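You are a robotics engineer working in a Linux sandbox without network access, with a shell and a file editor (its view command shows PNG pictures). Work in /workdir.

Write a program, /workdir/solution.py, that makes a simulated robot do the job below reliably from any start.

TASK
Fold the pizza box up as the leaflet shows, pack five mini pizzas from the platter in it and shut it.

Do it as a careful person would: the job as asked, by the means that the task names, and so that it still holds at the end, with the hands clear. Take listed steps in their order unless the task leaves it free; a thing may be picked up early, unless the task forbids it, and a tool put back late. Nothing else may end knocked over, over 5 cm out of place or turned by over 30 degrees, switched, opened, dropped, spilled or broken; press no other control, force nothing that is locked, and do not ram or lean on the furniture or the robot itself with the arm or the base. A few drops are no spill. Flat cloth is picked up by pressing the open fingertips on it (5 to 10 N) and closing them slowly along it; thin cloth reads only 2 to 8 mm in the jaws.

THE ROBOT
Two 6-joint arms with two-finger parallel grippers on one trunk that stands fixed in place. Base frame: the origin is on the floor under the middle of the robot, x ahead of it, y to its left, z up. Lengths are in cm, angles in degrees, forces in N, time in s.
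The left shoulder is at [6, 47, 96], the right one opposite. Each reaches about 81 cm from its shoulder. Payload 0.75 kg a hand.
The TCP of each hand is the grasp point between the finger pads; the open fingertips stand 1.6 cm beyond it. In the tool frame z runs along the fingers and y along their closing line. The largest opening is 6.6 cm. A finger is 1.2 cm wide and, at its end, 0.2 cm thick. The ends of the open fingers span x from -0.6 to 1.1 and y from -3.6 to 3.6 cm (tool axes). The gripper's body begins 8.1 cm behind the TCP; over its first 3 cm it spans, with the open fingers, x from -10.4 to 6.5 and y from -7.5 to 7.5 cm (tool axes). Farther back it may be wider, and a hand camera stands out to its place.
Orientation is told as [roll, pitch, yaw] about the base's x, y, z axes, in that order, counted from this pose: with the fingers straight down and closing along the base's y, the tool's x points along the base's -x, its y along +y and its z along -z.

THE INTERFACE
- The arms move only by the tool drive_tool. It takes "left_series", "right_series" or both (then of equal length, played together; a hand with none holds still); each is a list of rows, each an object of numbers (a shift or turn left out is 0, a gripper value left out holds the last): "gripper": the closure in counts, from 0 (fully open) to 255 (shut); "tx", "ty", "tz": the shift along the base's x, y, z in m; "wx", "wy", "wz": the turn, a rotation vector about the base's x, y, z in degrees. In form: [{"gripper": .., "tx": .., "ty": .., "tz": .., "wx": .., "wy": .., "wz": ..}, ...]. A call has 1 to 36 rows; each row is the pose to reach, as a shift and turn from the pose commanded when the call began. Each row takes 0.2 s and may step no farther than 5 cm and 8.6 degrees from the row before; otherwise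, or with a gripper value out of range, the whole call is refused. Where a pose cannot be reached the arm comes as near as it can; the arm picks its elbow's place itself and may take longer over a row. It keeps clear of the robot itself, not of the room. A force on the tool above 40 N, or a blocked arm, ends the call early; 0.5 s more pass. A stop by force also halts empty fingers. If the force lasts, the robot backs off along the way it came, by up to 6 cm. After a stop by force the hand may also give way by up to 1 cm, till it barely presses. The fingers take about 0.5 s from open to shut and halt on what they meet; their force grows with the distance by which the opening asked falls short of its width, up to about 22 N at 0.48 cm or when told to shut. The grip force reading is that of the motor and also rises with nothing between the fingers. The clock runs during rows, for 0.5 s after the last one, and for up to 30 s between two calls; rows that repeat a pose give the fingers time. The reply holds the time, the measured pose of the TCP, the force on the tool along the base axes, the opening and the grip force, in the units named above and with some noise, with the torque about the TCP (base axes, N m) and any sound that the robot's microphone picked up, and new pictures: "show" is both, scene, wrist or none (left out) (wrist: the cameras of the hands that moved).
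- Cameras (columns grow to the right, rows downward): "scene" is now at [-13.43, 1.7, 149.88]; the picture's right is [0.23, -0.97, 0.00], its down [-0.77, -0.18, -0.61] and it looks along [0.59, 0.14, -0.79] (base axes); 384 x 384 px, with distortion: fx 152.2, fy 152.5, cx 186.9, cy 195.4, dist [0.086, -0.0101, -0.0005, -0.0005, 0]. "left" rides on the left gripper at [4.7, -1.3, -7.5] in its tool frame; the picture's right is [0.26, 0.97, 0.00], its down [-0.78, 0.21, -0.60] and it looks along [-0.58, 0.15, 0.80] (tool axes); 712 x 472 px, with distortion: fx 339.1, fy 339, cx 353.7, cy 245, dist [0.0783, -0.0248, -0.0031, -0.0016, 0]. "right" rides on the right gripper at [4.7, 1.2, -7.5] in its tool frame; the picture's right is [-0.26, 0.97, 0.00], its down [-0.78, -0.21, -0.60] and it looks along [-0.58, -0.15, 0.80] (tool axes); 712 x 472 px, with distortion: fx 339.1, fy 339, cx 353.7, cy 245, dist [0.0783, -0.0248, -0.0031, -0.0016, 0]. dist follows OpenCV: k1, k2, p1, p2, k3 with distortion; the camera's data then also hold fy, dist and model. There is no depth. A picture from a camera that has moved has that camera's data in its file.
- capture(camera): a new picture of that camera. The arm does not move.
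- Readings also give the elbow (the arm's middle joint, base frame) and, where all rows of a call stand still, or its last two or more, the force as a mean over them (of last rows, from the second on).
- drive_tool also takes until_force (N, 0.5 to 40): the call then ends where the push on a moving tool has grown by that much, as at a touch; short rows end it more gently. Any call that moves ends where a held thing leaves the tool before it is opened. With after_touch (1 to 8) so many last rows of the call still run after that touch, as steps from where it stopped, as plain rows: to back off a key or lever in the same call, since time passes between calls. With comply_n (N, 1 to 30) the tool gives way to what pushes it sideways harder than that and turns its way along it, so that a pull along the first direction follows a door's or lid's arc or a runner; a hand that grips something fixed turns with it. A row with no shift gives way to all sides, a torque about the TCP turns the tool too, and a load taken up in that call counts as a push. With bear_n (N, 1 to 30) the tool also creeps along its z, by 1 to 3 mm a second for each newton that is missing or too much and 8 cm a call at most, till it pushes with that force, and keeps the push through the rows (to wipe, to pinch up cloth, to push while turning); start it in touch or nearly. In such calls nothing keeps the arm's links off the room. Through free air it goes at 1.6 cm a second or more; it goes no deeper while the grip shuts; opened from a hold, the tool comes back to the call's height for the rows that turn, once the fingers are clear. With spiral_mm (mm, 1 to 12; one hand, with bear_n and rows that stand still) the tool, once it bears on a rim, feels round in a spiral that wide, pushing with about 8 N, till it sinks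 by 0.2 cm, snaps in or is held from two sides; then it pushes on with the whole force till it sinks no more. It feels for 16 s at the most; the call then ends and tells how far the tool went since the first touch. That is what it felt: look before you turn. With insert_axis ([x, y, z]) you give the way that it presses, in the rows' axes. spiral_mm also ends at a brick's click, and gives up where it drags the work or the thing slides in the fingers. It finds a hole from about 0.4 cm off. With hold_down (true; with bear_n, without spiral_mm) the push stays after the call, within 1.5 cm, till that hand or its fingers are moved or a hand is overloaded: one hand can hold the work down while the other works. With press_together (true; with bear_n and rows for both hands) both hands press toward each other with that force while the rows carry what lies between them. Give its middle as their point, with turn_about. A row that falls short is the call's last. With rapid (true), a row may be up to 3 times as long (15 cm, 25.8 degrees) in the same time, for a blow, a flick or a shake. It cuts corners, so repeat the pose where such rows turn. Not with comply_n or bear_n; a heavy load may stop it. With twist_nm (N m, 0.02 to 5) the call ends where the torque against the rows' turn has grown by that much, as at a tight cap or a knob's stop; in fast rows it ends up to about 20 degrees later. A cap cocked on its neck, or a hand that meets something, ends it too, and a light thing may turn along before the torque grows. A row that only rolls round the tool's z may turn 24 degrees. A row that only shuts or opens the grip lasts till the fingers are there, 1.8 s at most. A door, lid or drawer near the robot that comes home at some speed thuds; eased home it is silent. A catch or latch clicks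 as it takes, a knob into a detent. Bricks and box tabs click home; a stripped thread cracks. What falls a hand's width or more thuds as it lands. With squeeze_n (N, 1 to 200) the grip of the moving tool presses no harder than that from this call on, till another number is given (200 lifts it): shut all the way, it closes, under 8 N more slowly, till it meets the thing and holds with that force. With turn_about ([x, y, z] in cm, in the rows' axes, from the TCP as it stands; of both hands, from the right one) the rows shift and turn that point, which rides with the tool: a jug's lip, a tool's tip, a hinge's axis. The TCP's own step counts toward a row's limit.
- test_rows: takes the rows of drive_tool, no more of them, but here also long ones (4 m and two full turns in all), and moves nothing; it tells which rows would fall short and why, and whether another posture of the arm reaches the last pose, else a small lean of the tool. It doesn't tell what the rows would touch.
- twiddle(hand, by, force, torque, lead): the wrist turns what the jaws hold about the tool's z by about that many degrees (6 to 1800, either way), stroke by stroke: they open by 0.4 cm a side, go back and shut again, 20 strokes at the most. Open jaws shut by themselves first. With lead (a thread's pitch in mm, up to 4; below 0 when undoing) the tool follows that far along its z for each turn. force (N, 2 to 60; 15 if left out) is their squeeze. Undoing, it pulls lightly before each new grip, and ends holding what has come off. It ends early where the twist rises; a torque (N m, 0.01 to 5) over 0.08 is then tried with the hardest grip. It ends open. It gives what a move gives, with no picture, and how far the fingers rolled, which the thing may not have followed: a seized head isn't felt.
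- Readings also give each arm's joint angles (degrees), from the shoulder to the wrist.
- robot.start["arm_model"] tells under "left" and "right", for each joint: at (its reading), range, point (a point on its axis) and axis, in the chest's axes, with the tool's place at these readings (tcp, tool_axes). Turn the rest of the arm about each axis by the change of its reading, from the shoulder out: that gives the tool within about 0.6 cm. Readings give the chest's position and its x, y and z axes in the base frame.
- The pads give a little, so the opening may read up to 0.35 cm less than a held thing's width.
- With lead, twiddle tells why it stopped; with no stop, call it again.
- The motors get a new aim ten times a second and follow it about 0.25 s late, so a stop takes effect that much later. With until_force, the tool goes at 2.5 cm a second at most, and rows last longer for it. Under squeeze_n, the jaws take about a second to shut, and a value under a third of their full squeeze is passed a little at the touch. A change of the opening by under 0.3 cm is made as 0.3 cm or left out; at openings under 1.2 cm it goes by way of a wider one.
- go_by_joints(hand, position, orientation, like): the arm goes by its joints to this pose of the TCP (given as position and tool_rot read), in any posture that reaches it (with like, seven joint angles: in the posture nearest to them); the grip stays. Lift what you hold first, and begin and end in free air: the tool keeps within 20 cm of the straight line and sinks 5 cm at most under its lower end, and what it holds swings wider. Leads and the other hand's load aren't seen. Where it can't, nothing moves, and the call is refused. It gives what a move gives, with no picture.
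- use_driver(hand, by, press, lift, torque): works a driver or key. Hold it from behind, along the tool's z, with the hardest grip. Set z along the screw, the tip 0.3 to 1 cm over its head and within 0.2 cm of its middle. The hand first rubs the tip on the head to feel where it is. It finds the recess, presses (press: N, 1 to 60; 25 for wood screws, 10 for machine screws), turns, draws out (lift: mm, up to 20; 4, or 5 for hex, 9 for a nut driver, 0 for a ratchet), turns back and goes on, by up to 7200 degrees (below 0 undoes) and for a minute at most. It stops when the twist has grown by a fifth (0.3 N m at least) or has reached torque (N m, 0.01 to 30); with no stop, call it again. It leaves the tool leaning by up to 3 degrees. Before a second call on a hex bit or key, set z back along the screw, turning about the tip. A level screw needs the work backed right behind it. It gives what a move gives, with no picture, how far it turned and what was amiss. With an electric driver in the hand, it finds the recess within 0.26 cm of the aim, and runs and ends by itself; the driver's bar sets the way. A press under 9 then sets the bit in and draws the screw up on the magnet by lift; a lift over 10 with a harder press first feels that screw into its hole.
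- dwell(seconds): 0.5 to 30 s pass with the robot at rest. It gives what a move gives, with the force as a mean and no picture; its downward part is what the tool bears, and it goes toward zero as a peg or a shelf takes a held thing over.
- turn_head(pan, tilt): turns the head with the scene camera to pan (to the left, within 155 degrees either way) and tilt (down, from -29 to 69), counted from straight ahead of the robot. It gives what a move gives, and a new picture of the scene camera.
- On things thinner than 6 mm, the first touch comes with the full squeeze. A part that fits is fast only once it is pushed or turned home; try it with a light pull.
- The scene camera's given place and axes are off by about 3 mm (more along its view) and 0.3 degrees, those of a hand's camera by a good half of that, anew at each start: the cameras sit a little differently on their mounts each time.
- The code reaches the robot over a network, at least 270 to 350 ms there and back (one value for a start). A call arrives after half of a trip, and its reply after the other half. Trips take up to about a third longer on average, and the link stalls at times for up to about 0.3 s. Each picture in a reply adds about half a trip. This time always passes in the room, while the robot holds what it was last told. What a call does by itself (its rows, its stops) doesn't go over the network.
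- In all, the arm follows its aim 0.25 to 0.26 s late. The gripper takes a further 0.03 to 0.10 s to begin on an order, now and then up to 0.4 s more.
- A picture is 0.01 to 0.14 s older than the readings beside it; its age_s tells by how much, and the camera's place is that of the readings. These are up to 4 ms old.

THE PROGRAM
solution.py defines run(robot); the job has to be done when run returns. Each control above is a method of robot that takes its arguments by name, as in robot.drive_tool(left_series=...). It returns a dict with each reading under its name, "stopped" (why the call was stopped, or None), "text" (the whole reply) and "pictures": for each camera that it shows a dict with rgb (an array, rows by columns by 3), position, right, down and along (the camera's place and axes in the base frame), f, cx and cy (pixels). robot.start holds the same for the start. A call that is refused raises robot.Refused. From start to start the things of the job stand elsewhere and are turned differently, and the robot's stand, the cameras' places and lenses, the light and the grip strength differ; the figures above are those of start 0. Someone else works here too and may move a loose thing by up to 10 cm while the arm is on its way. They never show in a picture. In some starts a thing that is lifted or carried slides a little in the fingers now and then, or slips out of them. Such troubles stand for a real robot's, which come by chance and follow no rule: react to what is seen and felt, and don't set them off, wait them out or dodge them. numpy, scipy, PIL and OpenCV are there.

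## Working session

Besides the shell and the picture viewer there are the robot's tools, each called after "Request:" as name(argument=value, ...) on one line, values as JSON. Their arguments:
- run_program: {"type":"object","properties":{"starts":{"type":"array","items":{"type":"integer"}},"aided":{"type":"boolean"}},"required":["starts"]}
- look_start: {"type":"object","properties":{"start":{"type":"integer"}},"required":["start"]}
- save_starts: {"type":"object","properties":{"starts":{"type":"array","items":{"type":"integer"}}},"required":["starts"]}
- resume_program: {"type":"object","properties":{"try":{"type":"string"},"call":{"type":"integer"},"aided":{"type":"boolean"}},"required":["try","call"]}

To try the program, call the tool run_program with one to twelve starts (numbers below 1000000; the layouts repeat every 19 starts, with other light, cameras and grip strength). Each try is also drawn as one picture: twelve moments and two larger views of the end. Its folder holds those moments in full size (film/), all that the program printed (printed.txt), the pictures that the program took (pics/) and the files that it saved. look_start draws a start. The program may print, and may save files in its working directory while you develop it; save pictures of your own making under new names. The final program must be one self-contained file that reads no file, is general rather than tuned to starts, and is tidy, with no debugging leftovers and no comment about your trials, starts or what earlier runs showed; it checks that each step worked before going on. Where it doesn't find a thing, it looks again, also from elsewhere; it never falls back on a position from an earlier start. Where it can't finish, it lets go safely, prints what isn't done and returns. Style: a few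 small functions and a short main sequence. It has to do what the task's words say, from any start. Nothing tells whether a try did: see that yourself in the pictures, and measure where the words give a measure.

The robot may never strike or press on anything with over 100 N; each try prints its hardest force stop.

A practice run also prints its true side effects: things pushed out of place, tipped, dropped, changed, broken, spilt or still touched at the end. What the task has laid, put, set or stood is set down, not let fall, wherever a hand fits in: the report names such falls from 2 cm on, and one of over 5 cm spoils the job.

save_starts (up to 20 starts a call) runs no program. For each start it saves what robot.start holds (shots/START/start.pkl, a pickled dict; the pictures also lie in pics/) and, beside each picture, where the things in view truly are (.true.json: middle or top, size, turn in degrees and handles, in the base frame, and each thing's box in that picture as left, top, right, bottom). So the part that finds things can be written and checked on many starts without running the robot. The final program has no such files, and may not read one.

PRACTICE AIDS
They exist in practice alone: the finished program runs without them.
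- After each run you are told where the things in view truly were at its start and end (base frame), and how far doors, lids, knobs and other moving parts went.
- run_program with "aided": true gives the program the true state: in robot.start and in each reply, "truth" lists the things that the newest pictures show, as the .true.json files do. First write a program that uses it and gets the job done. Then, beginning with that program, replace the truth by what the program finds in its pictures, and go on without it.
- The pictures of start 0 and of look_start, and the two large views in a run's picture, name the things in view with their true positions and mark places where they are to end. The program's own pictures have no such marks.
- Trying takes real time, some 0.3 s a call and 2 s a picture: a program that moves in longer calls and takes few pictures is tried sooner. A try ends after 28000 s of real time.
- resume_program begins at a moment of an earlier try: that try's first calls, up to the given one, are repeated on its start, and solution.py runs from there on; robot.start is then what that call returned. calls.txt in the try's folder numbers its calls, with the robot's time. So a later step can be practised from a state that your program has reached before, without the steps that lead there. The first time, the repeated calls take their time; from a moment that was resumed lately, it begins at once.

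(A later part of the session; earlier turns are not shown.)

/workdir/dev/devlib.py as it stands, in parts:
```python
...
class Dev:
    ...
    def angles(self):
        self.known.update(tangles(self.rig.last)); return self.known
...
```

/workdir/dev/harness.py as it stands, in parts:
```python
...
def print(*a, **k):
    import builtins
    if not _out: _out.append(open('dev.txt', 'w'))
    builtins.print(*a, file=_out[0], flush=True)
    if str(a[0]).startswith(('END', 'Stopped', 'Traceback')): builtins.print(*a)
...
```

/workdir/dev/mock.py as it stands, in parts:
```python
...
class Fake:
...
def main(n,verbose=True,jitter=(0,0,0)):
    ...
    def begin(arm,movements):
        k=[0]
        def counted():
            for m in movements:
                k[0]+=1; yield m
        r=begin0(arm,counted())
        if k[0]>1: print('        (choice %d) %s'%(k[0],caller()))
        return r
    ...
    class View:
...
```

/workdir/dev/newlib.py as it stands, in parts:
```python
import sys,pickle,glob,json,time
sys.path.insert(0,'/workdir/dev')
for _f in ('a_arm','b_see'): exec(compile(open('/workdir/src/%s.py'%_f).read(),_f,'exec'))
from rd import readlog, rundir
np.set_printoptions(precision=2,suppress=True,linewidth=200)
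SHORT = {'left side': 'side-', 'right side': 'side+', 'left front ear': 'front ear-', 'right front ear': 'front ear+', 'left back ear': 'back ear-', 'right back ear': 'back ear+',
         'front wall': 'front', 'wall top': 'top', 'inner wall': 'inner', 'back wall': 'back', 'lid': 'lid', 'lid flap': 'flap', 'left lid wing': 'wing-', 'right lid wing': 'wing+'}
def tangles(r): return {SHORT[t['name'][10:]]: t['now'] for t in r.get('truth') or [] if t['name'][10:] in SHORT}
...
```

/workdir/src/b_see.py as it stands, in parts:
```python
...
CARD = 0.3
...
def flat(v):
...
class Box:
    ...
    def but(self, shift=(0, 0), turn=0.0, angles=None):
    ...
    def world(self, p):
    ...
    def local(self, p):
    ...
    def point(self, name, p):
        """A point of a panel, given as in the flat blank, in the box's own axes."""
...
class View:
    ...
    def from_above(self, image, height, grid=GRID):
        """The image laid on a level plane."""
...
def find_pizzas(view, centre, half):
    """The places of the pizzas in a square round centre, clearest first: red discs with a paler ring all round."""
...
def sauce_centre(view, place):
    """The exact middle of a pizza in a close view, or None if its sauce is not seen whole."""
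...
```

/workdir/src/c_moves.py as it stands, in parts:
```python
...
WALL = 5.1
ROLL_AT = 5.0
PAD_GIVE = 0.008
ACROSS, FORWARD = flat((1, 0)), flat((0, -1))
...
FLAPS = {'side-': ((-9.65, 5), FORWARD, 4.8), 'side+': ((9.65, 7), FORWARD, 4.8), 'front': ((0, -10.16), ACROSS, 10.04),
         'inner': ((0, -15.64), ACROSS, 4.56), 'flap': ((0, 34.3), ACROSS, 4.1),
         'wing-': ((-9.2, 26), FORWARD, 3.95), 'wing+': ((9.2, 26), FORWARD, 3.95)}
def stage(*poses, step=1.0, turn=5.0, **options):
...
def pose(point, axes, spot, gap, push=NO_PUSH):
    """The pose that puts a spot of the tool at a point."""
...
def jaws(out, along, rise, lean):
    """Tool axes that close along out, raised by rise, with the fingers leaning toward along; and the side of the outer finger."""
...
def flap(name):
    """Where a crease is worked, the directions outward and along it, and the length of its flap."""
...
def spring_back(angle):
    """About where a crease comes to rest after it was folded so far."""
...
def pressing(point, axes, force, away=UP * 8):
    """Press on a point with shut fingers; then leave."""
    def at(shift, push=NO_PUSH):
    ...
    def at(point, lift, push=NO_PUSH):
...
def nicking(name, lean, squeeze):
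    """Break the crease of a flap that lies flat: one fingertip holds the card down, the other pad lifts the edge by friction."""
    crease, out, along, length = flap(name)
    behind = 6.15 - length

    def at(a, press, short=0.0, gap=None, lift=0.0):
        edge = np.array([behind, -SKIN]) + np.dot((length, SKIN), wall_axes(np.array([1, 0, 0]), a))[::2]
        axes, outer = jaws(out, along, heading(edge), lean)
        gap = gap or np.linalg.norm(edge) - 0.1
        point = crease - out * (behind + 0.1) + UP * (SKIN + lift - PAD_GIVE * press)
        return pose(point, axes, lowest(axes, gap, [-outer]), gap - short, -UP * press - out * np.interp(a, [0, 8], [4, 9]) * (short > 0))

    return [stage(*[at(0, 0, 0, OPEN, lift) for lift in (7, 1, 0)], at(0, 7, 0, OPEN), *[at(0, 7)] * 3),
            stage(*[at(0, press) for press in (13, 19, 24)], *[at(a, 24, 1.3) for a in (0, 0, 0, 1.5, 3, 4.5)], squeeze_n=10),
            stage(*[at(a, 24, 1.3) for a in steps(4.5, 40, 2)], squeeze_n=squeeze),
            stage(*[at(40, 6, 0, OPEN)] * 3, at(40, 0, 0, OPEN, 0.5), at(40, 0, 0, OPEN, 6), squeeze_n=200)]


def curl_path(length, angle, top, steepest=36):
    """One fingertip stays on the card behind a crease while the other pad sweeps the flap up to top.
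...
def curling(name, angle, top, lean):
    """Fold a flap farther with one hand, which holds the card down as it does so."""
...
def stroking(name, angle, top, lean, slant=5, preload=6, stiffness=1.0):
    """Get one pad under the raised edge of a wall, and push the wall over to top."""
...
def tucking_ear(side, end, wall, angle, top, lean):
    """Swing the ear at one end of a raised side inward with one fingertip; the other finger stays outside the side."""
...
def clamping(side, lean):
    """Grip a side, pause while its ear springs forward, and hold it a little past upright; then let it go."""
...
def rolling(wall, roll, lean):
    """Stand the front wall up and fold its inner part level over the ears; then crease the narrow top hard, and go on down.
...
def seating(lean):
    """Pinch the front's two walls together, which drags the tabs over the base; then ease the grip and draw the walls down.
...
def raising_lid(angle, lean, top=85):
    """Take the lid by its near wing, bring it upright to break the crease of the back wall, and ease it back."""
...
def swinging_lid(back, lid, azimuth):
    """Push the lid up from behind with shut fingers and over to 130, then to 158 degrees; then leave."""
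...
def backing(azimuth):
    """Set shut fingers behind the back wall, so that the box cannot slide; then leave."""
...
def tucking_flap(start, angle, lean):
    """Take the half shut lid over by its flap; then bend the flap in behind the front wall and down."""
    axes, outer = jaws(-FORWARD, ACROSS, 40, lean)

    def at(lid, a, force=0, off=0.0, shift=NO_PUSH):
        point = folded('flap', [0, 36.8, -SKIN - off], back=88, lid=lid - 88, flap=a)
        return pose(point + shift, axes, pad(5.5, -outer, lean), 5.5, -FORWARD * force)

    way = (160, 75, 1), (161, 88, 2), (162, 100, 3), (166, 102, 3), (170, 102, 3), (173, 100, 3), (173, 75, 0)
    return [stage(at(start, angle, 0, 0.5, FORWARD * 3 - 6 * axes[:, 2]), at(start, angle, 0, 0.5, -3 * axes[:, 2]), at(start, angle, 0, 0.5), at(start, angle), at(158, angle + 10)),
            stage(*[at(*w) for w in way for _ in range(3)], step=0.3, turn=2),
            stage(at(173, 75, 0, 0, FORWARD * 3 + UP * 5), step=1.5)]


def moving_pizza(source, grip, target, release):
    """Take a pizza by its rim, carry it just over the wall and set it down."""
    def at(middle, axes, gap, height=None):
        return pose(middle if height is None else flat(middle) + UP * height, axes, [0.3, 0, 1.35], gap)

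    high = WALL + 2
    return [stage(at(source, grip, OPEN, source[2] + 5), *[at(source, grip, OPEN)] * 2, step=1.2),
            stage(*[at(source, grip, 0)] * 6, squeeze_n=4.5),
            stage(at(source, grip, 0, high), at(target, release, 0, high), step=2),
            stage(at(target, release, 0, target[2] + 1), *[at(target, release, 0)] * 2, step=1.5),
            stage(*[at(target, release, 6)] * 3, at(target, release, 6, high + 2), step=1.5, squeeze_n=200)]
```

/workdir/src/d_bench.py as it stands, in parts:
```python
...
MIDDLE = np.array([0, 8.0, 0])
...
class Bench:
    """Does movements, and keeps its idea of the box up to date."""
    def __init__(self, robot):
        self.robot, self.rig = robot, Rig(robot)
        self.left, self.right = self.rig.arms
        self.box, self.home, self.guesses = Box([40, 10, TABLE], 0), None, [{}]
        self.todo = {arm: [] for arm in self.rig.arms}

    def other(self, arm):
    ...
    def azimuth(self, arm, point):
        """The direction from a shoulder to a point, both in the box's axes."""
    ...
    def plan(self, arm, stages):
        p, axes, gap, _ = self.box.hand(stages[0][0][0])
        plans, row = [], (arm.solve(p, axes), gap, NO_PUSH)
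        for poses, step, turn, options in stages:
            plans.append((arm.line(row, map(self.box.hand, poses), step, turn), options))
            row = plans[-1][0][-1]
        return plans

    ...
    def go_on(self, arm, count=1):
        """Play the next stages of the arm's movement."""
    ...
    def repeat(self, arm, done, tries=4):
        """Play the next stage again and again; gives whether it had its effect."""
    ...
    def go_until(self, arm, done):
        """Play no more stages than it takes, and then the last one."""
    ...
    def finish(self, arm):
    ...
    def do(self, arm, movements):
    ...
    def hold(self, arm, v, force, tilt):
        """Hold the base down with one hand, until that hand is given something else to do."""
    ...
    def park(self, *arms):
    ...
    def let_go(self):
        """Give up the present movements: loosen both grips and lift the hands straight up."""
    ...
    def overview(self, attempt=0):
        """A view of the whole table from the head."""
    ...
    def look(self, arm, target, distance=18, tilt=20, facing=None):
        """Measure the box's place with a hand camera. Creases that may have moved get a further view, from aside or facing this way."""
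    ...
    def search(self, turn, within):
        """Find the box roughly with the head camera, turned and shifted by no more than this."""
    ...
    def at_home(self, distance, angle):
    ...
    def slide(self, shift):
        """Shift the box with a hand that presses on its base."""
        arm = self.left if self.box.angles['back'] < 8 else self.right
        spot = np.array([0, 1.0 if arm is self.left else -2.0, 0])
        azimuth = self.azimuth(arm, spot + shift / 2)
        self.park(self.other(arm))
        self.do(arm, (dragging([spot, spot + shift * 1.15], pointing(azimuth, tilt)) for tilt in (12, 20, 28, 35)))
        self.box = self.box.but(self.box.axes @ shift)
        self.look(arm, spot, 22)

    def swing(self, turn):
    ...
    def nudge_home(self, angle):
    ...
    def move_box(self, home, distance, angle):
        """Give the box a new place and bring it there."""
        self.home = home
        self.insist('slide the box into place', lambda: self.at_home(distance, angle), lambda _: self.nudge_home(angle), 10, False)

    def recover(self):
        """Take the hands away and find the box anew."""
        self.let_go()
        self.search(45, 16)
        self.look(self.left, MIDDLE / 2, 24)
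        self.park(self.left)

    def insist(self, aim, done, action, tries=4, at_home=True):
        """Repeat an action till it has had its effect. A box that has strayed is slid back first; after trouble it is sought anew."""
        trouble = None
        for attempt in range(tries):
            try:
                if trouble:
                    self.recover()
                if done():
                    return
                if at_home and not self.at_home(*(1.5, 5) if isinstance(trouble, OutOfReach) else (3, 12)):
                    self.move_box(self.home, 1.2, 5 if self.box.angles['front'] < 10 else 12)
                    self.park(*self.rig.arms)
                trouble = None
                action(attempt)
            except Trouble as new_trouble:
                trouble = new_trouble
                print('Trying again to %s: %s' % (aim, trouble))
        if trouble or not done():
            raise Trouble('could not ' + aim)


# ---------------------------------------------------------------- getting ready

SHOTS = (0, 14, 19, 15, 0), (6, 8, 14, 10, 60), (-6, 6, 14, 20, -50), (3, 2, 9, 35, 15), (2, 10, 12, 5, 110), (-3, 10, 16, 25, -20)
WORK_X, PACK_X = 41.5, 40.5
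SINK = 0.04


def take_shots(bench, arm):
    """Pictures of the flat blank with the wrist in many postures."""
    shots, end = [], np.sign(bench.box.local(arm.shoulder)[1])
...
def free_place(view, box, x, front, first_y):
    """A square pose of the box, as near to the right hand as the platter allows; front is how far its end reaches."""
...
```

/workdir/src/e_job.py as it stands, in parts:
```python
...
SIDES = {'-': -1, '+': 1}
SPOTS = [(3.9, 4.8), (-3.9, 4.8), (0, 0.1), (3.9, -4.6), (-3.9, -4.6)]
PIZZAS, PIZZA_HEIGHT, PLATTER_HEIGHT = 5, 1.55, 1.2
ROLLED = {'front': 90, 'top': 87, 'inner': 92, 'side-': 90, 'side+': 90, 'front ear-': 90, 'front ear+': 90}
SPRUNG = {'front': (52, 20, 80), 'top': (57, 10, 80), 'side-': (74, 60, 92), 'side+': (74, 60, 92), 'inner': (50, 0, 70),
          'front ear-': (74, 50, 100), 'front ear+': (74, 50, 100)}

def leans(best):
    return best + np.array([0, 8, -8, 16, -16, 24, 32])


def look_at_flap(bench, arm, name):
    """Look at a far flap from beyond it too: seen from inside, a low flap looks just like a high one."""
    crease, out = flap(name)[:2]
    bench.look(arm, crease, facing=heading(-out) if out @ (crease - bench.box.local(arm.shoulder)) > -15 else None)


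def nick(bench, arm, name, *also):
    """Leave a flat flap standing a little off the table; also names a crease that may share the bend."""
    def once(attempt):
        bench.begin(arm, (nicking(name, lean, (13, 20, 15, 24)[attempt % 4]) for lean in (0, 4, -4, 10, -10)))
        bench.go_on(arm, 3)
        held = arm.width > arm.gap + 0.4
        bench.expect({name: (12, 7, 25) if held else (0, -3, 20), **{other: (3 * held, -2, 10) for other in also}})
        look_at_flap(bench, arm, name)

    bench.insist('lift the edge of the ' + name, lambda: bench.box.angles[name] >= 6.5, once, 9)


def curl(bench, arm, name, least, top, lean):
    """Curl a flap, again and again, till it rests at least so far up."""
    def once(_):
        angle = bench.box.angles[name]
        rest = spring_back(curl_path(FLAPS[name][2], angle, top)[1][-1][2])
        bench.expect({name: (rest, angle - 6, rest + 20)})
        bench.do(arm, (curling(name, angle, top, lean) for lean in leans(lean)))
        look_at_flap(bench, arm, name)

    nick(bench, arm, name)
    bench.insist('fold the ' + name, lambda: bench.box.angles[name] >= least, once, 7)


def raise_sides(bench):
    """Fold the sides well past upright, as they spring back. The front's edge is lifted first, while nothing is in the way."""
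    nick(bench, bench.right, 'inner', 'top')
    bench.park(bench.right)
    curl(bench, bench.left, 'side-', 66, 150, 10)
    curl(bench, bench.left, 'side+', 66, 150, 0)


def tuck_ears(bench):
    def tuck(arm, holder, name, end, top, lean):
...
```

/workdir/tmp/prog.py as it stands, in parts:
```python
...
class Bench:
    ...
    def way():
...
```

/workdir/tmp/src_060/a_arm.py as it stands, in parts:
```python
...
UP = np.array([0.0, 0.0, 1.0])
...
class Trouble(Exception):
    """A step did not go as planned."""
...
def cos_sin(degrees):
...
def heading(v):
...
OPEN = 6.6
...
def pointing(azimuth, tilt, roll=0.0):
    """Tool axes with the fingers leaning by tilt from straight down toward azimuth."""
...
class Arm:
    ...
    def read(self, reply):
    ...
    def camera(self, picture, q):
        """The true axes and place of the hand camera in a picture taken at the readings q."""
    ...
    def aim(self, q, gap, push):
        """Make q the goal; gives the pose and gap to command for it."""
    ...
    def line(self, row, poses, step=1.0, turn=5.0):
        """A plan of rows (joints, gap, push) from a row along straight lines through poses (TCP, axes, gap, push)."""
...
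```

```bash
cd /workdir; cp -r src tmp/src_062; python3 - <<'E'
import re
def sub(f, a, b):
    s=open(f).read(); assert s.count(a)==1,(f,a,s.count(a)); open(f,'w').write(s.replace(a,b))
D='src/d_bench.py'; J='src/e_job.py'; C='src/c_moves.py'
sub(D,"""        self.todo = {arm: [] for arm in self.rig.arms}
""","""        self.todo, self.firmness = {arm: [] for arm in self.rig.arms}, 1.0
""")
sub(D,"""            plans.append((arm.line(row, map(self.box.hand, poses), step, turn), options))
""","""            poses = [(p, axes, gap, push * self.firmness) for p, axes, gap, push in map(self.box.hand, poses)]
            plans.append((arm.line(row, poses, step, turn), options))
""")
sub(D,"""        self.box = self.box.but(self.box.axes @ shift)
        self.look(arm, spot, 22)
""","""        self.box = self.box.but(self.box.axes @ shift)
        self.look(arm, spot, 22)
""")
sub(D,"""lambda _: self.nudge_home(angle), 10, False)""","""lambda _: self.nudge_home(angle), tries=10, at_home=False)""")
s=open(D).read(); a=s.index("    def recover(self):"); b=s.index("# ---------------------------------------------------------------- getting ready")
s=s[:a]+'''    def recover(self):
        """Take the hands away and find the box anew; creases that were in doubt stay so."""
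        guesses = self.guesses
        self.let_go()
        self.search(45, 16)
        self.look(self.left, MIDDLE / 2, 24)
        self.park(self.left)
        self.guesses = guesses

    def insist(self, aim, done, action, inspect=lambda: None, tries=4, at_home=True):
        """Act and inspect till it has had its effect.

        A box that has strayed is slid back first. After trouble it is sought anew, and after too much force the hands press less.
        """
        trouble, firmness = None, 1.0
        for attempt in range(tries):
            try:
                if trouble:
                    self.recover()
                    inspect()
                if done():
                    return
                if at_home and not self.at_home(*(1.5, 5) if isinstance(trouble, OutOfReach) else (3, 12)):
                    self.move_box(self.home, 1.2, 5 if self.box.angles['front'] < 10 else 12)
                    self.park(*self.rig.arms)
                trouble, self.firmness = None, firmness
                action(attempt)
                inspect()
            except Trouble as new_trouble:
                trouble, firmness = new_trouble, max(firmness - 0.1 * ('passed its limit' in str(new_trouble)), 0.8)
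                print('Trying again to %s: %s' % (aim, trouble))
            self.firmness = 1.0
        if trouble or not done():
            raise Trouble('could not ' + aim)


'''+s[b:]
open(D,'w').write(s)

sub(C,"""            stage(*[at(40, 6, 0, OPEN)] * 3, at(40, 0, 0, OPEN, 0.5), at(40, 0, 0, OPEN, 6), squeeze_n=200)]""",
"""            stage(*[at(40, 6, 1.3)] * 2, *[at(40, 6, 0, OPEN)] * 3, at(40, 0, 0, OPEN, 0.5), at(40, 0, 0, OPEN, 6), squeeze_n=10)]""")
E
grep -n "squeeze_n" src/*.py | cut -c1-170
```

```text
src/c_moves.py:111:            stage(*[at(0, press) for press in (13, 19, 24)], *[at(a, 24, 1.3) for a in (0, 0, 0, 1.5, 3, 4.5)], squeeze_n=10),
src/c_moves.py:112:            stage(*[at(a, 24, 1.3) for a in steps(4.5, 40, 2)], squeeze_n=squeeze),
src/c_moves.py:113:            stage(*[at(40, 6, 1.3)] * 2, *[at(40, 6, 0, OPEN)] * 3, at(40, 0, 0, OPEN, 0.5), at(40, 0, 0, OPEN, 6), squeeze_n=10)]
src/c_moves.py:161:            stage(at(first, path[0][1] - 0.1, 0, 28), *sweep[:1] * 3, squeeze_n=10),
src/c_moves.py:162:            stage(*sweep[1:], squeeze_n=10 if path[0][2] - first < 45 else 200),
src/c_moves.py:163:            stage(*[at(r, g, 0, 6) for r, g in np.linspace((last, gap), (leave, OPEN), 5)], at(leave, OPEN, 0.5), at(leave, OPEN, 6), squeeze_n=200)]
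src/c_moves.py:262:        stages += [stage(*[astride(*p) for p in pinch for _ in range(4)], step=0.4, turn=3, squeeze_n=200),
src/c_moves.py:263:                   stage(*[astride(height)] * 3, squeeze_n=grip),
src/c_moves.py:265:    return stages + [stage(astride(2.2), *[astride(2.2, 0, 1.6, 3)] * 3, astride(8, 0, 1.6, 3), squeeze_n=200)]
src/c_moves.py:276:            stage(*[at(angle, 0)] * 5, squeeze_n=10),
src/c_moves.py:278:            stage(*[at(rest, 3)] * 3, at(rest, 3, FORWARD * 5 + UP * 6), step=1.5, squeeze_n=200)]
src/c_moves.py:325:            stage(*[at(source, grip, 0)] * 6, squeeze_n=4.5),
src/c_moves.py:328:            stage(*[at(target, release, 6)] * 3, at(target, release, 6, high + 2), step=1.5, squeeze_n=200)]
src/d_bench.py:99:                    self.rig.play(arm, plan, squeeze_n=200)
```

```bash
cd /workdir; python3 - <<'E'
def sub(f, a, b):
    s=open(f).read(); assert s.count(a)==1,(f,a,s.count(a)); open(f,'w').write(s.replace(a,b))
D='src/d_bench.py'; J='src/e_job.py'; C='src/c_moves.py'
sub(C,"""            stage(*[at(40, 6, 1.3)] * 2, *[at(40, 6, 0, OPEN)] * 3, at(40, 0, 0, OPEN, 0.5), at(40, 0, 0, OPEN, 6), squeeze_n=10)]""",
"""            stage(at(40, 10, 1.3)),
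            stage(*[at(40, 6, 0, OPEN)] * 3, at(40, 0, 0, OPEN, 0.5), at(40, 0, 0, OPEN, 6), squeeze_n=200)]""")
s=open(C).read(); a=s.index("def moving_pizza")
s=s[:a]+'''def moving_pizza(source, grip, target, release):
    """Near a pizza with two halts for a picture and take it by its rim; carry it low to the box, just over the wall, and set it down."""
    def at(middle, axes, gap, height=None):
        return pose(middle if height is None else flat(middle) + UP * height, axes, [0.3, 0, 1.35], gap)

    low, high = PLATTER_HEIGHT + PIZZA_HEIGHT + 0.9, WALL + 2
    before_wall = min((p for p in np.linspace(source, target, 40) if np.abs(p[:2]).max() > 15), key=np.linalg.norm, default=source)
    return [stage(at(source, grip, OPEN, high), show='wrist'),
            stage(at(source, grip, OPEN, low), show='wrist'),
            stage(at(source, grip, OPEN), step=0.25, until_force=4.5),
            stage(*[at(source, grip, 0)] * 6, squeeze_n=4.5),
            stage(at(source, grip, 0, low + 0.4), at(before_wall, grip, 0, low + 0.4), *[at(before_wall, grip, 0, high)] * 2,
                  at(target, release, 0, high), step=2),
            stage(at(target, release, 0, target[2] + 1), *[at(target, release, 0)] * 2, step=1.5),
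            stage(*[at(target, release, 6)] * 3, at(target, release, 6, high + 2), step=1.5, squeeze_n=200)]


'''
open(C,'w').write(s)
sub(C,"""ROLL_AT = 5.0
""","""PIZZA_HEIGHT, PLATTER_HEIGHT = 1.55, 1.2
ROLL_AT = 5.0
""")
sub(C,"FORWARD * 3 - 6 * axes[:, 2])","FORWARD * 5 - 6 * axes[:, 2])")

s=open(J).read()
s=s[:s.index("def look_at_flap")].replace("PIZZAS, PIZZA_HEIGHT, PLATTER_HEIGHT = 5, 1.55, 1.2","PIZZAS = 5")+'''def look_at_flap(bench, arm, name):
    """Look at a far flap from beyond it too: seen from inside, a low flap looks just like a high one."""
    crease, out = flap(name)[:2]
    bench.look(arm, crease, facing=heading(-out) if out @ (crease - bench.box.local(arm.shoulder)) > -15 else None)


def nick(bench, arm, name, *also):
    """Leave a flat flap standing a little off the table; also names a crease that may share the bend."""
    def expect(lifted):
        bench.expect({name: (12, 7, 25) if lifted else (0, -3, 20), **{other: (3 * lifted, -2, 10) for other in also}})

    def once(attempt):
        expect(False)
        bench.begin(arm, (nicking(name, lean, (13, 20, 15, 24)[attempt % 4]) for lean in (0, 4, -4, 10, -10)))
        bench.go_on(arm, 3)
        expect(arm.width > arm.gap + 0.4)

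    bench.insist('lift the edge of the ' + name, lambda: bench.box.angles[name] >= 6.5, once, lambda: look_at_flap(bench, arm, name), 9)


def curl(bench, arm, name, least, top, lean):
    """Curl a flap, again and again, till it rests at least so far up."""
    def once(_):
        angle = bench.box.angles[name]
        rest = spring_back(curl_path(FLAPS[name][2], angle, top)[1][-1][2])
        bench.expect({name: (rest, min(angle - 6, 20), rest + 20)})
        bench.do(arm, (curling(name, angle, top, lean) for lean in leans(lean)))

    nick(bench, arm, name)
    bench.insist('fold the ' + name, lambda: bench.box.angles[name] >= least, once, lambda: look_at_flap(bench, arm, name), 8)


def raise_sides(bench):
    """Fold the sides well past upright, as they spring back. The front's edge is lifted first, while nothing is in the way."""
    nick(bench, bench.right, 'inner', 'top')
    bench.park(bench.right)
    curl(bench, bench.left, 'side-', 66, 150, 10)
    curl(bench, bench.left, 'side+', 66, 150, 0)


def tuck_ear(bench, arm, name, least, top, lean):
    side, end = SIDES[name[-1]], 1 if 'back' in name else -1

    def once(attempt):
        angle, wall, farther = bench.box.angles[name], bench.box.angles['side' + name[-1]], min(top + 8 * attempt, 178)
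        bench.hold(bench.other(arm), -6.5 * end, 19, 38)
        bench.expect({name: (spring_back(farther), min(angle - 6, 20), 110)})
        bench.do(arm, (tucking_ear(side, end, wall, angle, farther, lean) for lean in leans(lean)))

    bench.insist('tuck the ' + name, lambda: bench.box.angles[name] >= least, once, lambda: bench.look(arm, (side * 7, end * 7, 2), 16, 12))


def tuck_ears(bench):
    tuck_ear(bench, bench.left, 'back ear+', 86, 178, 20)
    tuck_ear(bench, bench.left, 'back ear-', 86, 178, 10)
    bench.park(bench.left, bench.right)
    tuck_ear(bench, bench.right, 'front ear-', 62, 145, 15)
    tuck_ear(bench, bench.right, 'front ear+', 62, 145, 30)


def raise_front(bench):
    def push_over(_):
        bench.hold(bench.left, 6, 18, 37)
        edge = bench.box.point('inner', [0, -20.2, 0]) - flap('front')[0]
        bench.expect({'front': (50, min(bench.box.angles['front'] - 4, 20), 70), 'top': (2, 0, 14)})
        bench.do(bench.right, (stroking('front', heading([-edge[1], edge[2]]), 115, lean, 20, 6, 0.5) for lean in leans(0)))

    bench.insist('raise the front wall', lambda: bench.box.angles['front'] >= 40, push_over, lambda: bench.look(bench.right, (0, -12, 2), 20, 0), 6)


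def roll_front(bench):
    """Roll the inner wall over the front ears. The left hand holds first one side upright, then the other, so that their ears get caught."""
    def clamp(side):
        bench.begin(bench.left, (clamping(side, lean) for lean in leans(25)))
        bench.go_on(bench.left)

    def roll(_):
        angles, bench.rig.heard = bench.box.angles, ''
        bench.expect(SPRUNG)
        clamp(1)
        bench.begin(bench.right, (rolling(angles['front'], angles['top'] + angles['inner'], lean) + seating(lean) for lean in range(0, 30, 4)))
        bench.go_on(bench.right, 2)
        clamp(-1)
        bench.go_on(bench.right)
        if not bench.repeat(bench.right, lambda: 0.6 < bench.right.width < 1.2):
            raise Trouble('the two walls are not together')
        bench.go_on(bench.right)
        bench.finish(bench.left)
        bench.expect(ROLLED, SPRUNG)
        ridge = np.array([-7, bench.box.local(bench.right.pose(bench.right.q)[0])[1] + 0.5, WALL + 0.2])
        bench.begin(bench.left, (pressing(ridge, jaws(ACROSS, FORWARD, 38, lean)[0], 25, UP * 4 - FORWARD * 12) for lean in (5, 10, 15)))
        bench.go_on(bench.left)
        bench.go_until(bench.right, lambda: 'click' in bench.rig.heard)
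        bench.park(bench.left)
        if 'click' in bench.rig.heard:
            bench.expect(ROLLED)

    bench.park(*bench.rig.arms)
    bench.move_box(free_place(bench.overview(), bench.box, PACK_X, 12, 0), 1.5, 8)
    bench.insist('roll the front wall', lambda: bench.box.angles['front'] > 82 and bench.box.angles['inner'] > 80, roll,
                 lambda: bench.look(bench.right, (0, -6, 2), 18, 12))
    bench.park(bench.right)


def raise_lid(bench):
    """Fold the lid's wings and flap while it still lies flat, and bring it up. The flap is left springy: that will hold the lid shut."""
    def lift(_):
        bench.hold(bench.right, -4, 15, 25)
        angle = bench.box.angles['back']
        bench.expect({'back': (21, min(angle - 4, 0), 50)})
        bench.do(bench.left, (raising_lid(angle, lean) for lean in leans(0)))

    curl(bench, bench.left, 'wing+', 88, 178, -15)
    curl(bench, bench.left, 'flap', 50, 113, 5)
    curl(bench, bench.left, 'wing-', 88, 178, 5)
    bench.insist('raise the lid', lambda: bench.box.angles['back'] >= 12, lift, lambda: bench.look(bench.left, (0, 20, 4), 24))
    bench.park(*bench.rig.arms)


def pizzas_in_box(bench):
    """The places of the packed pizzas in the box's axes, from two views."""
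    arm, target, packed = bench.right, np.array([-2.5, -2.5, 0]), []
    for view in bench.look(arm, target, 26, 10), bench.view(arm, target, 24, 10, bench.azimuth(arm, target) + 35):
        for place in map(bench.box.local, find_pizzas(view, bench.box.world([0, 0, CARD + PIZZA_HEIGHT]), 14)):
            if np.abs(place[:2]).max() < 8.5 and all(np.linalg.norm(place - other) > 3 for other in packed):
                packed.append(place)
    return packed


def free_spot(packed):
    """The next place in the box with room for a pizza and the fingers."""
    def room(spot):
        return min([0.3] + [np.linalg.norm(p[:2] - spot - [du, 0]) - need for p in packed for du, need in ((0, 5.4), (-3.1, 3), (3.1, 3))])

    others = [(u, v) for v in np.linspace(5.2, -4.8, 21) for u in np.linspace(4.4, -4.4, 23)]
    return np.array([*max(SPOTS + others, key=room), CARD + PIZZA_HEIGHT / 2])


def next_pizza(bench):
    """The rough place, in the box's axes, of the nearest pizza that is not yet packed."""
    middle = np.array([42, -18, bench.box.place[2] + PLATTER_HEIGHT + PIZZA_HEIGHT])
    for attempt in range(5):
        if attempt == 1:
            bench.park(bench.right)
        view = bench.overview(attempt) if attempt < 3 else bench.view(bench.right, np.array([0, -20.0 * (attempt - 2), 0]), 30, 5, 20)
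        found = [p for p in map(bench.box.local, find_pizzas(view, middle, 36)) if np.abs(p[:2]).max() > 11]
        if found:
            return min(found, key=np.linalg.norm) - UP * PIZZA_HEIGHT / 2
    raise Trouble('no more pizzas to be seen')


def close_sight(bench, source):
    """Go on toward a pizza and see where its middle truly is: on the platter, or lower down on the table. Also gives whether that is exact."""
    arm = bench.right
    picture = bench.go_on(arm)['pictures'][arm.name]
    view, rough = View(picture, *arm.camera(picture, arm.q)), bench.box.world(source)
    for place in sorted(find_pizzas(view, rough + UP * PIZZA_HEIGHT / 2, 12), key=lambda p: np.linalg.norm(p - rough))[:1]:
        ring = place[:2] + 3.6 * np.array([[cos_sin(a) for a in range(0, 360, 10)]])
        tan, _, clear = view.from_above(view.layers, bench.box.place[2] + PLATTER_HEIGHT, ring)[0].T
        top = bench.box.place[2] + PIZZA_HEIGHT + PLATTER_HEIGHT * (np.median(tan[clear > 0.5]) > view.grey + 0.06)
        place = view.eye + (place - view.eye) * (top - view.eye[2]) / (place[2] - view.eye[2])
        exact = sauce_centre(view, place)
        return bench.box.local(place if exact is None else exact) - UP * PIZZA_HEIGHT / 2, exact is not None
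    return None, False


def aim_at_pizza(bench, target):
    """Bring the open fingers just over a pizza, checking on the way that it is where they aim."""
    arm, source = bench.right, None
    for _ in range(7):
        aimed = next_pizza(bench) if source is None else source
        grip = bench.azimuth(arm, aimed) + 20
        bench.begin(arm, (moving_pizza(aimed, pointing(grip, tilt), target, pointing(82, tilt)) for tilt in range(10, 40, 5)))
        for tolerance in (1.2, 0.4):
            source, exact = close_sight(bench, aimed)
            if not exact or np.linalg.norm(source - aimed) > tolerance:
                break
        else:
            return
        bench.todo[arm] = []
    raise Trouble('no clear sight of a pizza')


def pack(bench):
    def one_more(_):
        aim_at_pizza(bench, free_spot(packed))
        for count in (2, 1):
            bench.go_on(bench.right, count)
            if bench.right.width < 3.5:
                print('The pizza is not in the fingers.')
                return bench.let_go()

    def count():
        packed[:] = pizzas_in_box(bench)

    packed = []
    bench.move_box(bench.home, 1.5, 14)
    bench.insist('pack all the pizzas', lambda: len(packed) >= PIZZAS, one_more, count, 14, False)


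def lid_guess(back, lid, flap):
    return {'back': (back, back - 8, back + 8), 'lid': (lid, lid - 12, lid + 12), 'flap': (flap, flap - 16, flap + 12)}


def shut(bench):
    """Swing the lid over, tuck its flap in behind the front wall and press it home."""
    left, right = bench.rig.arms
    sprung = lid_guess(50, 52, 52), lid_guess(70, 65, 52), lid_guess(21, 0, 52)

    def lid_angle():
        return bench.box.angles['back'] + bench.box.angles['lid']

    def look():
        bench.look(right, (0, -6, 4), 20, 35)

    def tuck(_):
        angles = bench.box.angles
        bench.expect(*sprung)
        bench.begin(right, (pressing(np.array([0, -9.9, WALL]), pointing(85 - more, 42), 10, FORWARD * 10 + UP * 4) for more in (0, 10, 20)))
        bench.go_on(right)
        bench.begin(left, (swinging_lid(angles['back'], angles['lid'], azimuth) for azimuth in (-75, -65, -55)))
        bench.go_on(left)
        bench.finish(right)
        bench.go_on(left)
        bench.expect({'back': (88, 80, 92), 'lid': (68, 56, 80)})
        bench.look(right, (0, -10, 4), 16, 40)
        bench.expect(lid_guess(88, 88, 88), *sprung)
        bench.begin(right, (tucking_flap(lid_angle(), bench.box.angles['flap'], lean) for lean in leans(3)))
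        bench.go_on(right)
        bench.begin(left, (backing(azimuth) for azimuth in (-80, -65)))
        bench.go_on(left)
        bench.finish(right)
        bench.park(left)

    def press(_):
        bench.insist('tuck the flap in', lambda: lid_angle() > 164 and bench.box.angles['flap'] > 70, tuck, look, 4, False)
        bench.expect(lid_guess(88, 93, 86), *sprung)
        bench.do(right, (pressing(np.array([0, -7, WALL]), pointing(70, tilt), 5) for tilt in (30, 36)))
        pressed.append(True)

    pressed = []
    bench.insist('shut the lid', lambda: pressed and lid_angle() > 174, press, look, 3, False)


STEPS = lay_out, raise_sides, tuck_ears, raise_front, roll_front, raise_lid, pack, shut


def run(robot):
    bench, left_to_do = Bench(robot), list(STEPS)
    try:
        while left_to_do:
            left_to_do[0](bench)
            del left_to_do[0]
        bench.park(*bench.rig.arms)
    except Trouble as trouble:
        print('Stopped: %s. Not done: %s.' % (trouble, ', '.join(step.__name__.replace('_', ' ') for step in left_to_do) or 'clearing the hands'))
        bench.let_go()
'''
s=s.replace("""ROLLED = {'front': 90, 'top': 87, 'inner': 92, 'side-': 90, 'side+': 90, 'front ear-': 90, 'front ear+': 90}
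""","""ROLLED = {name: (angle, angle - 2, angle + 2) for name, angle in
          {'front': 90, 'top': 87, 'inner': 92, 'side-': 90, 'side+': 90, 'front ear-': 90, 'front ear+': 90}.items()}
""")
open(J,'w').write(s)
E
cat dev/mock.py; cat dev/mk.sh
```

```text
"""Kinematic mock: runs the job with perfect looks; reports hand-hand clearance and hand-box clearance in flights."""
import sys, pickle, glob, traceback
sys.path.insert(0,'/workdir/dev')
for _f in sorted(glob.glob('/workdir/src/[a-e]_*.py')): exec(compile(open(_f).read(),_f,'exec'))
import os
if os.environ.get('EXTRA'):
    SHORT={}; _ab=str; exec(open(os.environ['EXTRA']).read())
np.set_printoptions(precision=1,suppress=True,linewidth=200)
def hand_balls(s, gap):
    B = [(0.3, k * (gap / 2 + y), z, r) for k in (-1, 1) for y, z, r in ((0.15, 1.1, 0.5), (0.4, 0, 0.8), (0.7, -1.6, 1.15), (0.9, -3.6, 1.7), (0.7, -6.0, 2.3))]
    B += [(0, y, -9.5, 2.4) for y in (-5.8, -3, 0, 3, 5.8)] + [(0, 0, z, 3.3) for z in (-12.5, -16, -20)]
    B += [(-8.0, 0, -11.3, 3.0), (-4.5, 0, -12.3, 1.6), (5.2, 1.2 * s, -8.3, 1.5), (3, 1.0 * s, -9.5, 1.3)]
    return np.array(B)
def arm_balls(arm, q, gap):
    p, R, _, pt = arm.chain(q); B = hand_balls(arm.sign, gap)
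    fore = pt[3] + (pt[2] - pt[3]) * np.linspace(0.1, 1, 8)[:, None]
    return np.vstack([np.c_[p + B[:, :3] @ R.T, B[:, 3]], np.c_[fore, np.full(8, 3.0)]])
def apart(A, B):
    return (np.linalg.norm(A[:, None, :3] - B[None, :, :3], axis=2) - A[:, None, 3] - B[None, :, 3]).min()
def box_clear(box, B):
    best=(99,None)
    for i,(turn,shift) in enumerate(zip(*box.frames())):
        l=(B[:,:3]-shift)@turn
        out=np.maximum((l[:,:2]@OUTWARD[i].T-(OUTLINES[i]*OUTWARD[i]).sum(1)).max(1),0)
        d=np.hypot(out,l[:,2])-B[:,3]-0.15
        if d.min()<best[0]: best=(d.min(),NAMES[i]+'/%d'%d.argmin())
    return best
class Refused(Exception): pass
class Fake:
    Refused=Refused
    def __init__(s,start):
        s.start=start; s.arms={n:Arm(n,start) for n in ('left','right')}
        s.q={n:a.q.copy() for n,a in s.arms.items()}; s.cmd={n:a.command for n,a in s.arms.items()}; s.gap={n:6.6 for n in s.arms}
        s.clock=0; s.calls=0; s.trace=[]; s.pics=0
    def reply(s,show=None):
        r={'stopped':None,'text':'heard: click, click','pictures':{c:None for c in ('left','right','scene')}}
        s.calls+=1; s.clock+=0.9; s.pics+=bool(show)
        for n,a in s.arms.items():
            p,R=a.forward(s.q[n]); r[n+'_position']=p; r[n+'_tool_rot']=Rotation.from_matrix(R@DOWN).as_euler('xyz',degrees=True)
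            r[n+'_ft_force']=np.zeros(3); r[n+'_finger_force']=0; r[n+'_joint angles']=np.insert(np.degrees(s.q[n]),2,0); r[n+'_grip_width']=0.85 if getattr(s,'thin',0) else max(s.gap[n]+0.6,5)
        return r
    def drive_tool(s,show=None,**kw):
        for n,a in s.arms.items():
            rows=kw.get(n+'_series')
            if not rows: continue
            assert len(rows)<=36
            p0,R0=s.cmd[n]; pp,Rp=p0,R0
            for r in rows:
                p=p0+100*np.array([r['tx'],r['ty'],r['tz']]); R=rotation(np.radians([r['wx'],r['wy'],r['wz']]))@R0
                assert np.linalg.norm(p-pp)<=5 and np.degrees(np.linalg.norm(rotvec(R@Rp.T)))<=8.6
                pp,Rp=p,R; s.gap[n]=OPEN*(1-r['gripper']/255)
                q=a.inverse(p,R,s.q[n])
                if q is None: print('   !! command out of reach',n,p); continue
                real=s.bench.rig.arms[n=='right']
                s.q[n]=q-real.lead(q)-real.strain(q,real.push)*0
            s.cmd[n]=(p,R)
        s.clock+=0.2*max(len(kw.get(n+'_series') or []) for n in s.arms)
        return s.reply(show)
    def go_by_joints(s,hand,position,orientation,like):
        R=Rotation.from_euler('xyz',orientation,degrees=True).as_matrix()@DOWN; s.cmd[hand]=(np.array(position),R)
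        q=s.arms[hand].inverse(np.array(position),R,np.radians(np.delete(like,2))); d=np.abs(q-s.q[hand]).max()
        if d>0.2: print('   go_by_joints big',hand,np.degrees(q-s.q[hand]))
        s.q[hand]=q-s.bench.rig.arms[hand=='right'].lead(q)
        return s.reply()
    def dwell(s,**kw): return s.reply()
    def turn_head(s,**kw): return s.reply(True)
def main(n,verbose=True,jitter=(0,0,0)):
    global View, calibrate, free_place, find_box, pizzas_in_box, next_pizza, close_sight
    start=pickle.load(open('/workdir/shots/%d/start.pkl'%n,'rb'))
    import json
    things=json.load(open('/workdir/shots/%d/pics/000_scene.true.json'%n))['things']
    tb=[t for t in things if t['name']=='pizza box'][0]; pizzas=[np.array(t['centre']) for t in things if t['name']=='mini pizza']
    for c in ('left','right'):
        for t in json.load(open('/workdir/shots/%d/pics/000_%s.true.json'%(n,c)))['things']:
            if t['name']=='mini pizza' and all(np.linalg.norm(p-t['centre'])>1 for p in pizzas): pizzas.append(np.array(t['centre']))
    start['truth']=things
    robot=Fake(start); bench=Bench(robot); robot.bench=bench; packed=[]
    def report(what,flight):
        tr,robot.trace=robot.trace,[]
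        if not tr: return
        hh=min(apart(arm_balls(bench.left,q['left'],g['left']),arm_balls(bench.right,q['right'],g['right'])) for _,q,g in tr)
        name=tr[0][0]; arm=bench.rig.arms[name=='right']
        balls=[arm_balls(arm,q[name],g[name]) for _,q,g in tr]
        bc=min((box_clear(bench.box,B if flight else B[10:]) for B in balls),key=lambda x:x[0])
        low=min((B[(0 if flight else 10):,2]-B[(0 if flight else 10):,3]).min() for B in balls)-74
        deck=min(np.min(np.hypot(np.maximum(B[:,0]-17,0),np.maximum(B[:,2]-83.3,0))-B[:,3]) for B in balls)
        flag=('HANDS ' if hh<1.5 else '')+('BOX ' if bc[0]<(1 if flight else 0.3) else '')+('LOW ' if low<(3 if flight else 1) else '')+('DECK ' if deck<1.5 else '')
        q=np.degrees([t[1][name] for t in tr])
        if verbose or flag: print('  %-5s %-28s rows %3d hands %5.1f box %5.1f %-14s low %4.1f deck %4.1f q5 %4.0f..%4.0f q3>%3.0f %s'%(name,what,len(tr),hh,bc[0],bc[1],low,deck,q[:,4].min(),q[:,4].max(),q[:,2].min(),flag))
    def caller():
        return '/'.join([f.name for f in traceback.extract_stack() if f.filename.endswith(('d_bench.py','e_job.py')) and f.name not in ('<lambda>','insist','do','begin','go_on','finish','photograph','view')][-2:])
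    fly0,play0=bench.rig.fly,bench.rig.play; state={'fly':False}
    def fly(arm,q,gap):
        state['fly']=True; fly0(arm,q,gap); state['fly']=False; report('fly '+caller(),True)
    def play(arm,plan,**o):
        for q,g,_ in plan: robot.trace.append((arm.name,{a.name:(q if a is arm else a.goal) for a in bench.rig.arms},{a.name:(g if a is arm else a.gap) for a in bench.rig.arms}))
        r=play0(arm,plan,**o)
        if not state['fly']: report(caller(),False)
        return r
    bench.rig.fly,bench.rig.play=fly,play
    begin0=bench.begin
    def begin(arm,movements):
        k=[0]
        def counted():
            for m in movements:
                k[0]+=1; yield m
        r=begin0(arm,counted())
        if k[0]>1: print('        (choice %d) %s'%(k[0],caller()))
        return r
    bench.begin=begin
    class View:
        def __init__(s,*a): pass
    Arm.camera=lambda s,p,q:(None,None)
    bench.overview=lambda attempt=0: robot.turn_head()
    def look(arm,target,distance=18,tilt=20,facing=None):
        # the world changes first
        had=any(bench.guesses); bench.box=bench.guessed(bench.guesses[0]); bench.guesses=[{}]
        a=bench.box.angles
        for e in ('back ear+','back ear-'): pass
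        target=np.array(target,float)
        if had: bench.view(arm,target,*((distance+4,tilt-12,bench.azimuth(arm,target)+40*arm.sign) if facing is None else (16,5,facing)))
        bench.view(arm,target,distance,tilt,bench.azimuth(arm,target))
    bench.look=look
    find_box=lambda view,box,yaws,within: Box([*tb['centre'][:2],74],tb['yaw']) if within>50 else bench.box
    def calibrate(bench,arms):
        for arm in arms: take_shots(bench,arm)
    free_place=lambda view,box,x,front,y: Box([x+jitter[0],y+1+jitter[1],74],jitter[2],box.angles)
    def pizzas_in_box(bench):
        bench.look(bench.right,(0,0,0),20,10); return list(packed)
    def next_pizza(bench):
        return bench.box.local(pizzas[len(packed)%len(pizzas)])
    def close_sight(bench,source,movements):
        bench.begin(bench.right,movements); bench.todo[bench.right]=[]; return source,True
    global pack_one
    if not hasattr(main,'pack0'): main.pack0=pack_one
    def pack_one(bench,target): main.pack0(bench,target); packed.append(target)
    for step in STEPS:
        if verbose: print(step.__name__, 'calls',robot.calls,'clock',round(robot.clock),'pics',robot.pics)
        robot.thin=step.__name__=='roll_front'
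        try: step(bench)
        except Trouble as t: print('TROUBLE',n,step.__name__,t); return
    bench.park(*bench.rig.arms)
    print(n,'done calls',robot.calls,'clock',round(robot.clock),'pics',robot.pics,{k:round(v) for k,v in bench.box.angles.items()} if verbose else '')
if __name__=='__main__':
    if sys.argv[1]=='-v': main(int(sys.argv[2]))
    else:
        for n in sys.argv[1:]: print('start',n); main(int(n),False)
#!/bin/bash
# dev/mk.sh [UNTIL-step|-] [run call step]   |  dev/mk.sh plain
cd /workdir
cat src/[a-e]_*.py > solution.py
[ "$1" = plain ] && exit
U=None; [ -n "$1" ] && [ "$1" != - ] && U="'$1'"
R=None; [ -n "$2" ] && R="('$(ls -d /workdir/runs/$2* | tail -1)', $3, '$4')"
{ echo; cat dev/logrobot.py; echo "LIMIT, UNTIL, RESUME = ${LIMIT:-4500}, $U, $R"; cat dev/harness.py; [ -n "$EXTRA" ] && cat $EXTRA; } >> solution.py
python3 -c "import solution" && echo built
```

```bash
cd /workdir; python3 - <<'E'
def sub(f, a, b):
    s=open(f).read(); assert s.count(a)==1,(f,a,s.count(a)); open(f,'w').write(s.replace(a,b))
J='src/e_job.py'
s=open(J).read(); a=s.index("def lid_guess"); b=s.index("STEPS = lay_out")
s=s[:a]+'''def lid_angle(bench):
    return bench.box.angles['back'] + bench.box.angles['lid']


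def tuck_lid(bench):
    """Swing the lid over with the left hand; the right takes it on and bends its flap in behind the front wall."""
    left, right, angles = bench.left, bench.right, bench.box.angles
    bench.expect(about({'back': 88, 'lid': 68}), *OPEN_LID)
    bench.begin(right, (pressing(np.array([0, -9.9, WALL]), pointing(85 - more, 42), 10, FORWARD * 10 + UP * 4) for more in (0, 10, 20)))
    bench.go_on(right)
    bench.begin(left, (swinging_lid(angles['back'], angles['lid'], azimuth) for azimuth in (-75, -65, -55)))
    bench.go_on(left)
    bench.finish(right)
    bench.go_on(left)
    bench.look(right, (0, -10, 4), 16, 40)
    bench.expect(about({'back': 88, 'lid': 88, 'flap': 88}), *OPEN_LID)
    if lid_angle(bench) < 145:
        raise Trouble('the lid has not come over')
    bench.begin(right, (tucking_flap(lid_angle(bench), bench.box.angles['flap'], lean) for lean in leans(3)))
    bench.go_on(right)
    bench.begin(left, (backing(azimuth) for azimuth in (-80, -65)))
    bench.go_on(left)
    bench.finish(right)
    bench.park(left)


def shut(bench):
    """Tuck the lid in and, once it is seen to stay, press it home."""
    def look():
        bench.look(bench.right, (0, -6, 4), 20, 35)

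    def once(_):
        if lid_angle(bench) < 162:
            tuck_lid(bench)
            look()
        if lid_angle(bench) >= 162:
            bench.expect(about({'back': 88, 'lid': 94, 'flap': 86}, 6), *OPEN_LID)
            bench.do(bench.right, (pressing(np.array([0, -7, WALL]), pointing(70, tilt), 5) for tilt in (30, 36)))

    bench.insist('shut the lid', lambda: lid_angle(bench) > 174, once, look, 5, False)


'''+s[b:]
a=s.index("SIDES = "); b=s.index("def leans")
s=s[:a]+'''def about(angles, spread=10):
    """A guess that creases are near these angles."""
    return {name: (angle, angle - spread, angle + spread) for name, angle in angles.items()}


SIDES = {'-': -1, '+': 1}
PIZZAS = 5
SPOTS = [(3.9, 4.8), (-3.9, 4.8), (0, 0.1), (3.9, -4.6), (-3.9, -4.6)]
ROLLED = about({'front': 90, 'top': 87, 'inner': 92, 'side-': 90, 'side+': 90, 'front ear-': 90, 'front ear+': 90}, 2)
SPRUNG = {'front': (52, 20, 80), 'top': (57, 10, 80), 'side-': (74, 60, 92), 'side+': (74, 60, 92), 'inner': (50, 0, 70),
          'front ear-': (74, 50, 100), 'front ear+': (74, 50, 100)}
OPEN_LID = [about({'back': back, 'lid': lid, 'flap': 52}, 12) for back, lid in ((50, 52), (74, 64), (24, 4))]


'''+s[b:]
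open(J,'w').write(s)
sub(J,"bench.hold(bench.other(arm), -6.5 * end, 19, 38)","bench.hold(bench.other(arm), *((-7, 20, 38) if end > 0 else (6, 18, 37)))")
sub(J,"""        bench.let_go()
""" if 0 else """or 'clearing the hands'))
        bench.let_go()""","""or 'clearing the hands'))
        bench.let_go()""")
M='dev/mock.py'
sub(M,"""        bench.look(bench.right,(0,0,0),20,10); return list(packed)""","""        t=np.array([-2.5,-2.5,0]); bench.look(bench.right,t,26,10); bench.view(bench.right,t,24,10,bench.azimuth(bench.right,t)+35); return list(packed)""")
sub(M,"""    def close_sight(bench,source,movements):
        bench.begin(bench.right,movements); bench.todo[bench.right]=[]; return source,True
    global pack_one
    if not hasattr(main,'pack0'): main.pack0=pack_one
    def pack_one(bench,target): main.pack0(bench,target); packed.append(target)""","""    def close_sight(bench,source):
        bench.go_on(bench.right); return source,True
    global aim_at_pizza
    if not hasattr(main,'pack0'): main.pack0=aim_at_pizza
    def aim_at_pizza(bench,target): main.pack0(bench,target); packed.append(target)""")
E
python3 dev/mock.py 2 6 2>&1 | cut -c1-150 | tail -60; cd dev; sed -i 's/guesses=\[{k:((2,0,14) if k==.top. and v==(8,0,20) else v) for k,v in g.items()} for g in o\[.guesses.\]\]/guesses=[{k:((v[0],min(v[1],20),v[2]) if len(g)==1 and os.environ.get("LOW") else v) for k,v in g.items()} for g in o["guesses"]]/' t_scan.py; grep -n LOW t_scan.py | cut -c1-80; tail -5 t_scan.py; ls ../tmp/seq_062* | wc -l
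```

```text
start 2
        (choice 3) nick/look_at_flap
        (choice 3) curl/look_at_flap
        (choice 3) curl/look_at_flap
        (choice 3) curl/look_at_flap
        (choice 4) tuck_ears/tuck_ear
        (choice 4) raise_front
        (choice 3) one_more/aim_at_pizza
2 done calls 428 clock 1182 pics 99 
start 6
        (choice 4) lay_out/take_shots
        (choice 2) lay_out/take_shots
        (choice 2) lay_out/take_shots
        (choice 3) lay_out/take_shots
        (choice 3) nick/look_at_flap
        (choice 3) curl/look_at_flap
        (choice 3) curl/look_at_flap
        (choice 3) curl/look_at_flap
        (choice 4) tuck_ears/tuck_ear
        (choice 4) raise_front
        (choice 3) one_more/aim_at_pizza
6 done calls 423 clock 1166 pics 98 
16:        guesses=[{k:((v[0],min(v[1],20),v[2]) if len(g)==1 and os.environ.get
    pickle.dump(R,open('/workdir/tmp/scan.pkl','wb'))
    e=np.array([a-b for r in R if r[2] for k,(a,b) in r[3].items() if k in r[7]]); e2=np.array([a-b for r in R if r[2] for k,(a,b) in r[3].items() if k not in r[7] and abs(b)>7])
    print(len(R),'looks, good',sum(r[2] for r in R),'first',sum(r[2] and r[5]==1 for r in R),'time %.2f'%np.mean([r[4] for r in R]),'unsure errs>3,6,12:',[int((abs(e)>k).sum()) for k in (3,6,12)],'of',len(e),'others',[int((abs(e2)>k).sum()) for k in (3,6,12)],'of',len(e2))
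    print('BAD',' '.join('%s#%d(%.2f)'%(r[0][1:3]+'_'+r[0][9:],r[1],r[6]) for r in R if not r[2])[:600])
    print('; '.join('%s#%d %s'%(r[0][1:3]+'_'+r[0][9:],r[1],' '.join('%s %.0f/%.0f'%(k,a,b) for k,(a,b) in r[3].items() if abs(a-b)>6 and k in r[7])) for r in R if r[2] and any(abs(a-b)>6 and k in r[7] for k,(a,b) in r[3].items()))[:1200])
0ls: cannot access '../tmp/seq_062*': No such file or directory
```

```bash
cd /workdir/dev; python3 mk_bench.py 062 >/dev/null; time LOW=1 python3 t_scan.py 062
```

```text
461 looks, good 458 first 454 time 0.50 unsure errs>3,6,12: [84, 33, 15] of 412 others [399, 119, 4] of 2012
BAD 62_16#165(0.30) 62_24#160(0.27) 62_32#44(0.29)
62_12#159 front ear- 94/72; 62_12#204 inner 49/57; 62_12#330 wing- 78/37; 62_12#363 wing- 94/37; 62_16#102 side- -1/11; 62_16#196 front ear- 90/74; 62_16#359 wing- -3/9; 62_2#216 front ear- 92/72; 62_2#301 wing+ 32/39; 62_2#355 wing- 7/15; 62_2#489 lid 86/94; 62_22#169 front ear- 90/73; 62_22#214 top 42/48 inner 48/57; 62_22#346 wing- 88/81; 62_22#464 lid 86/94; 62_24#191 front ear- 90/76; 62_24#327 wing- -1/15; 62_24#362 wing- 94/81; 62_25#181 front ear- 94/76; 62_25#331 wing- 9/16; 62_25#472 lid 87/94; 62_28#177 front ear- 96/75; 62_28#270 flap 8/14; 62_28#297 wing- -3/8; 62_28#324 wing- 88/78; 62_32#189 front ear- 94/74; 62_32#283 flap 8/14; 62_32#337 wing- 91/82; 62_32#462 lid 85/94; 62_34#174 front ear- 94/74; 62_34#325 wing- -1/8; 62_37#197 front ear- 100/74
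real	2m4.213s
user	3m58.345s
sys	0m0.396s
```

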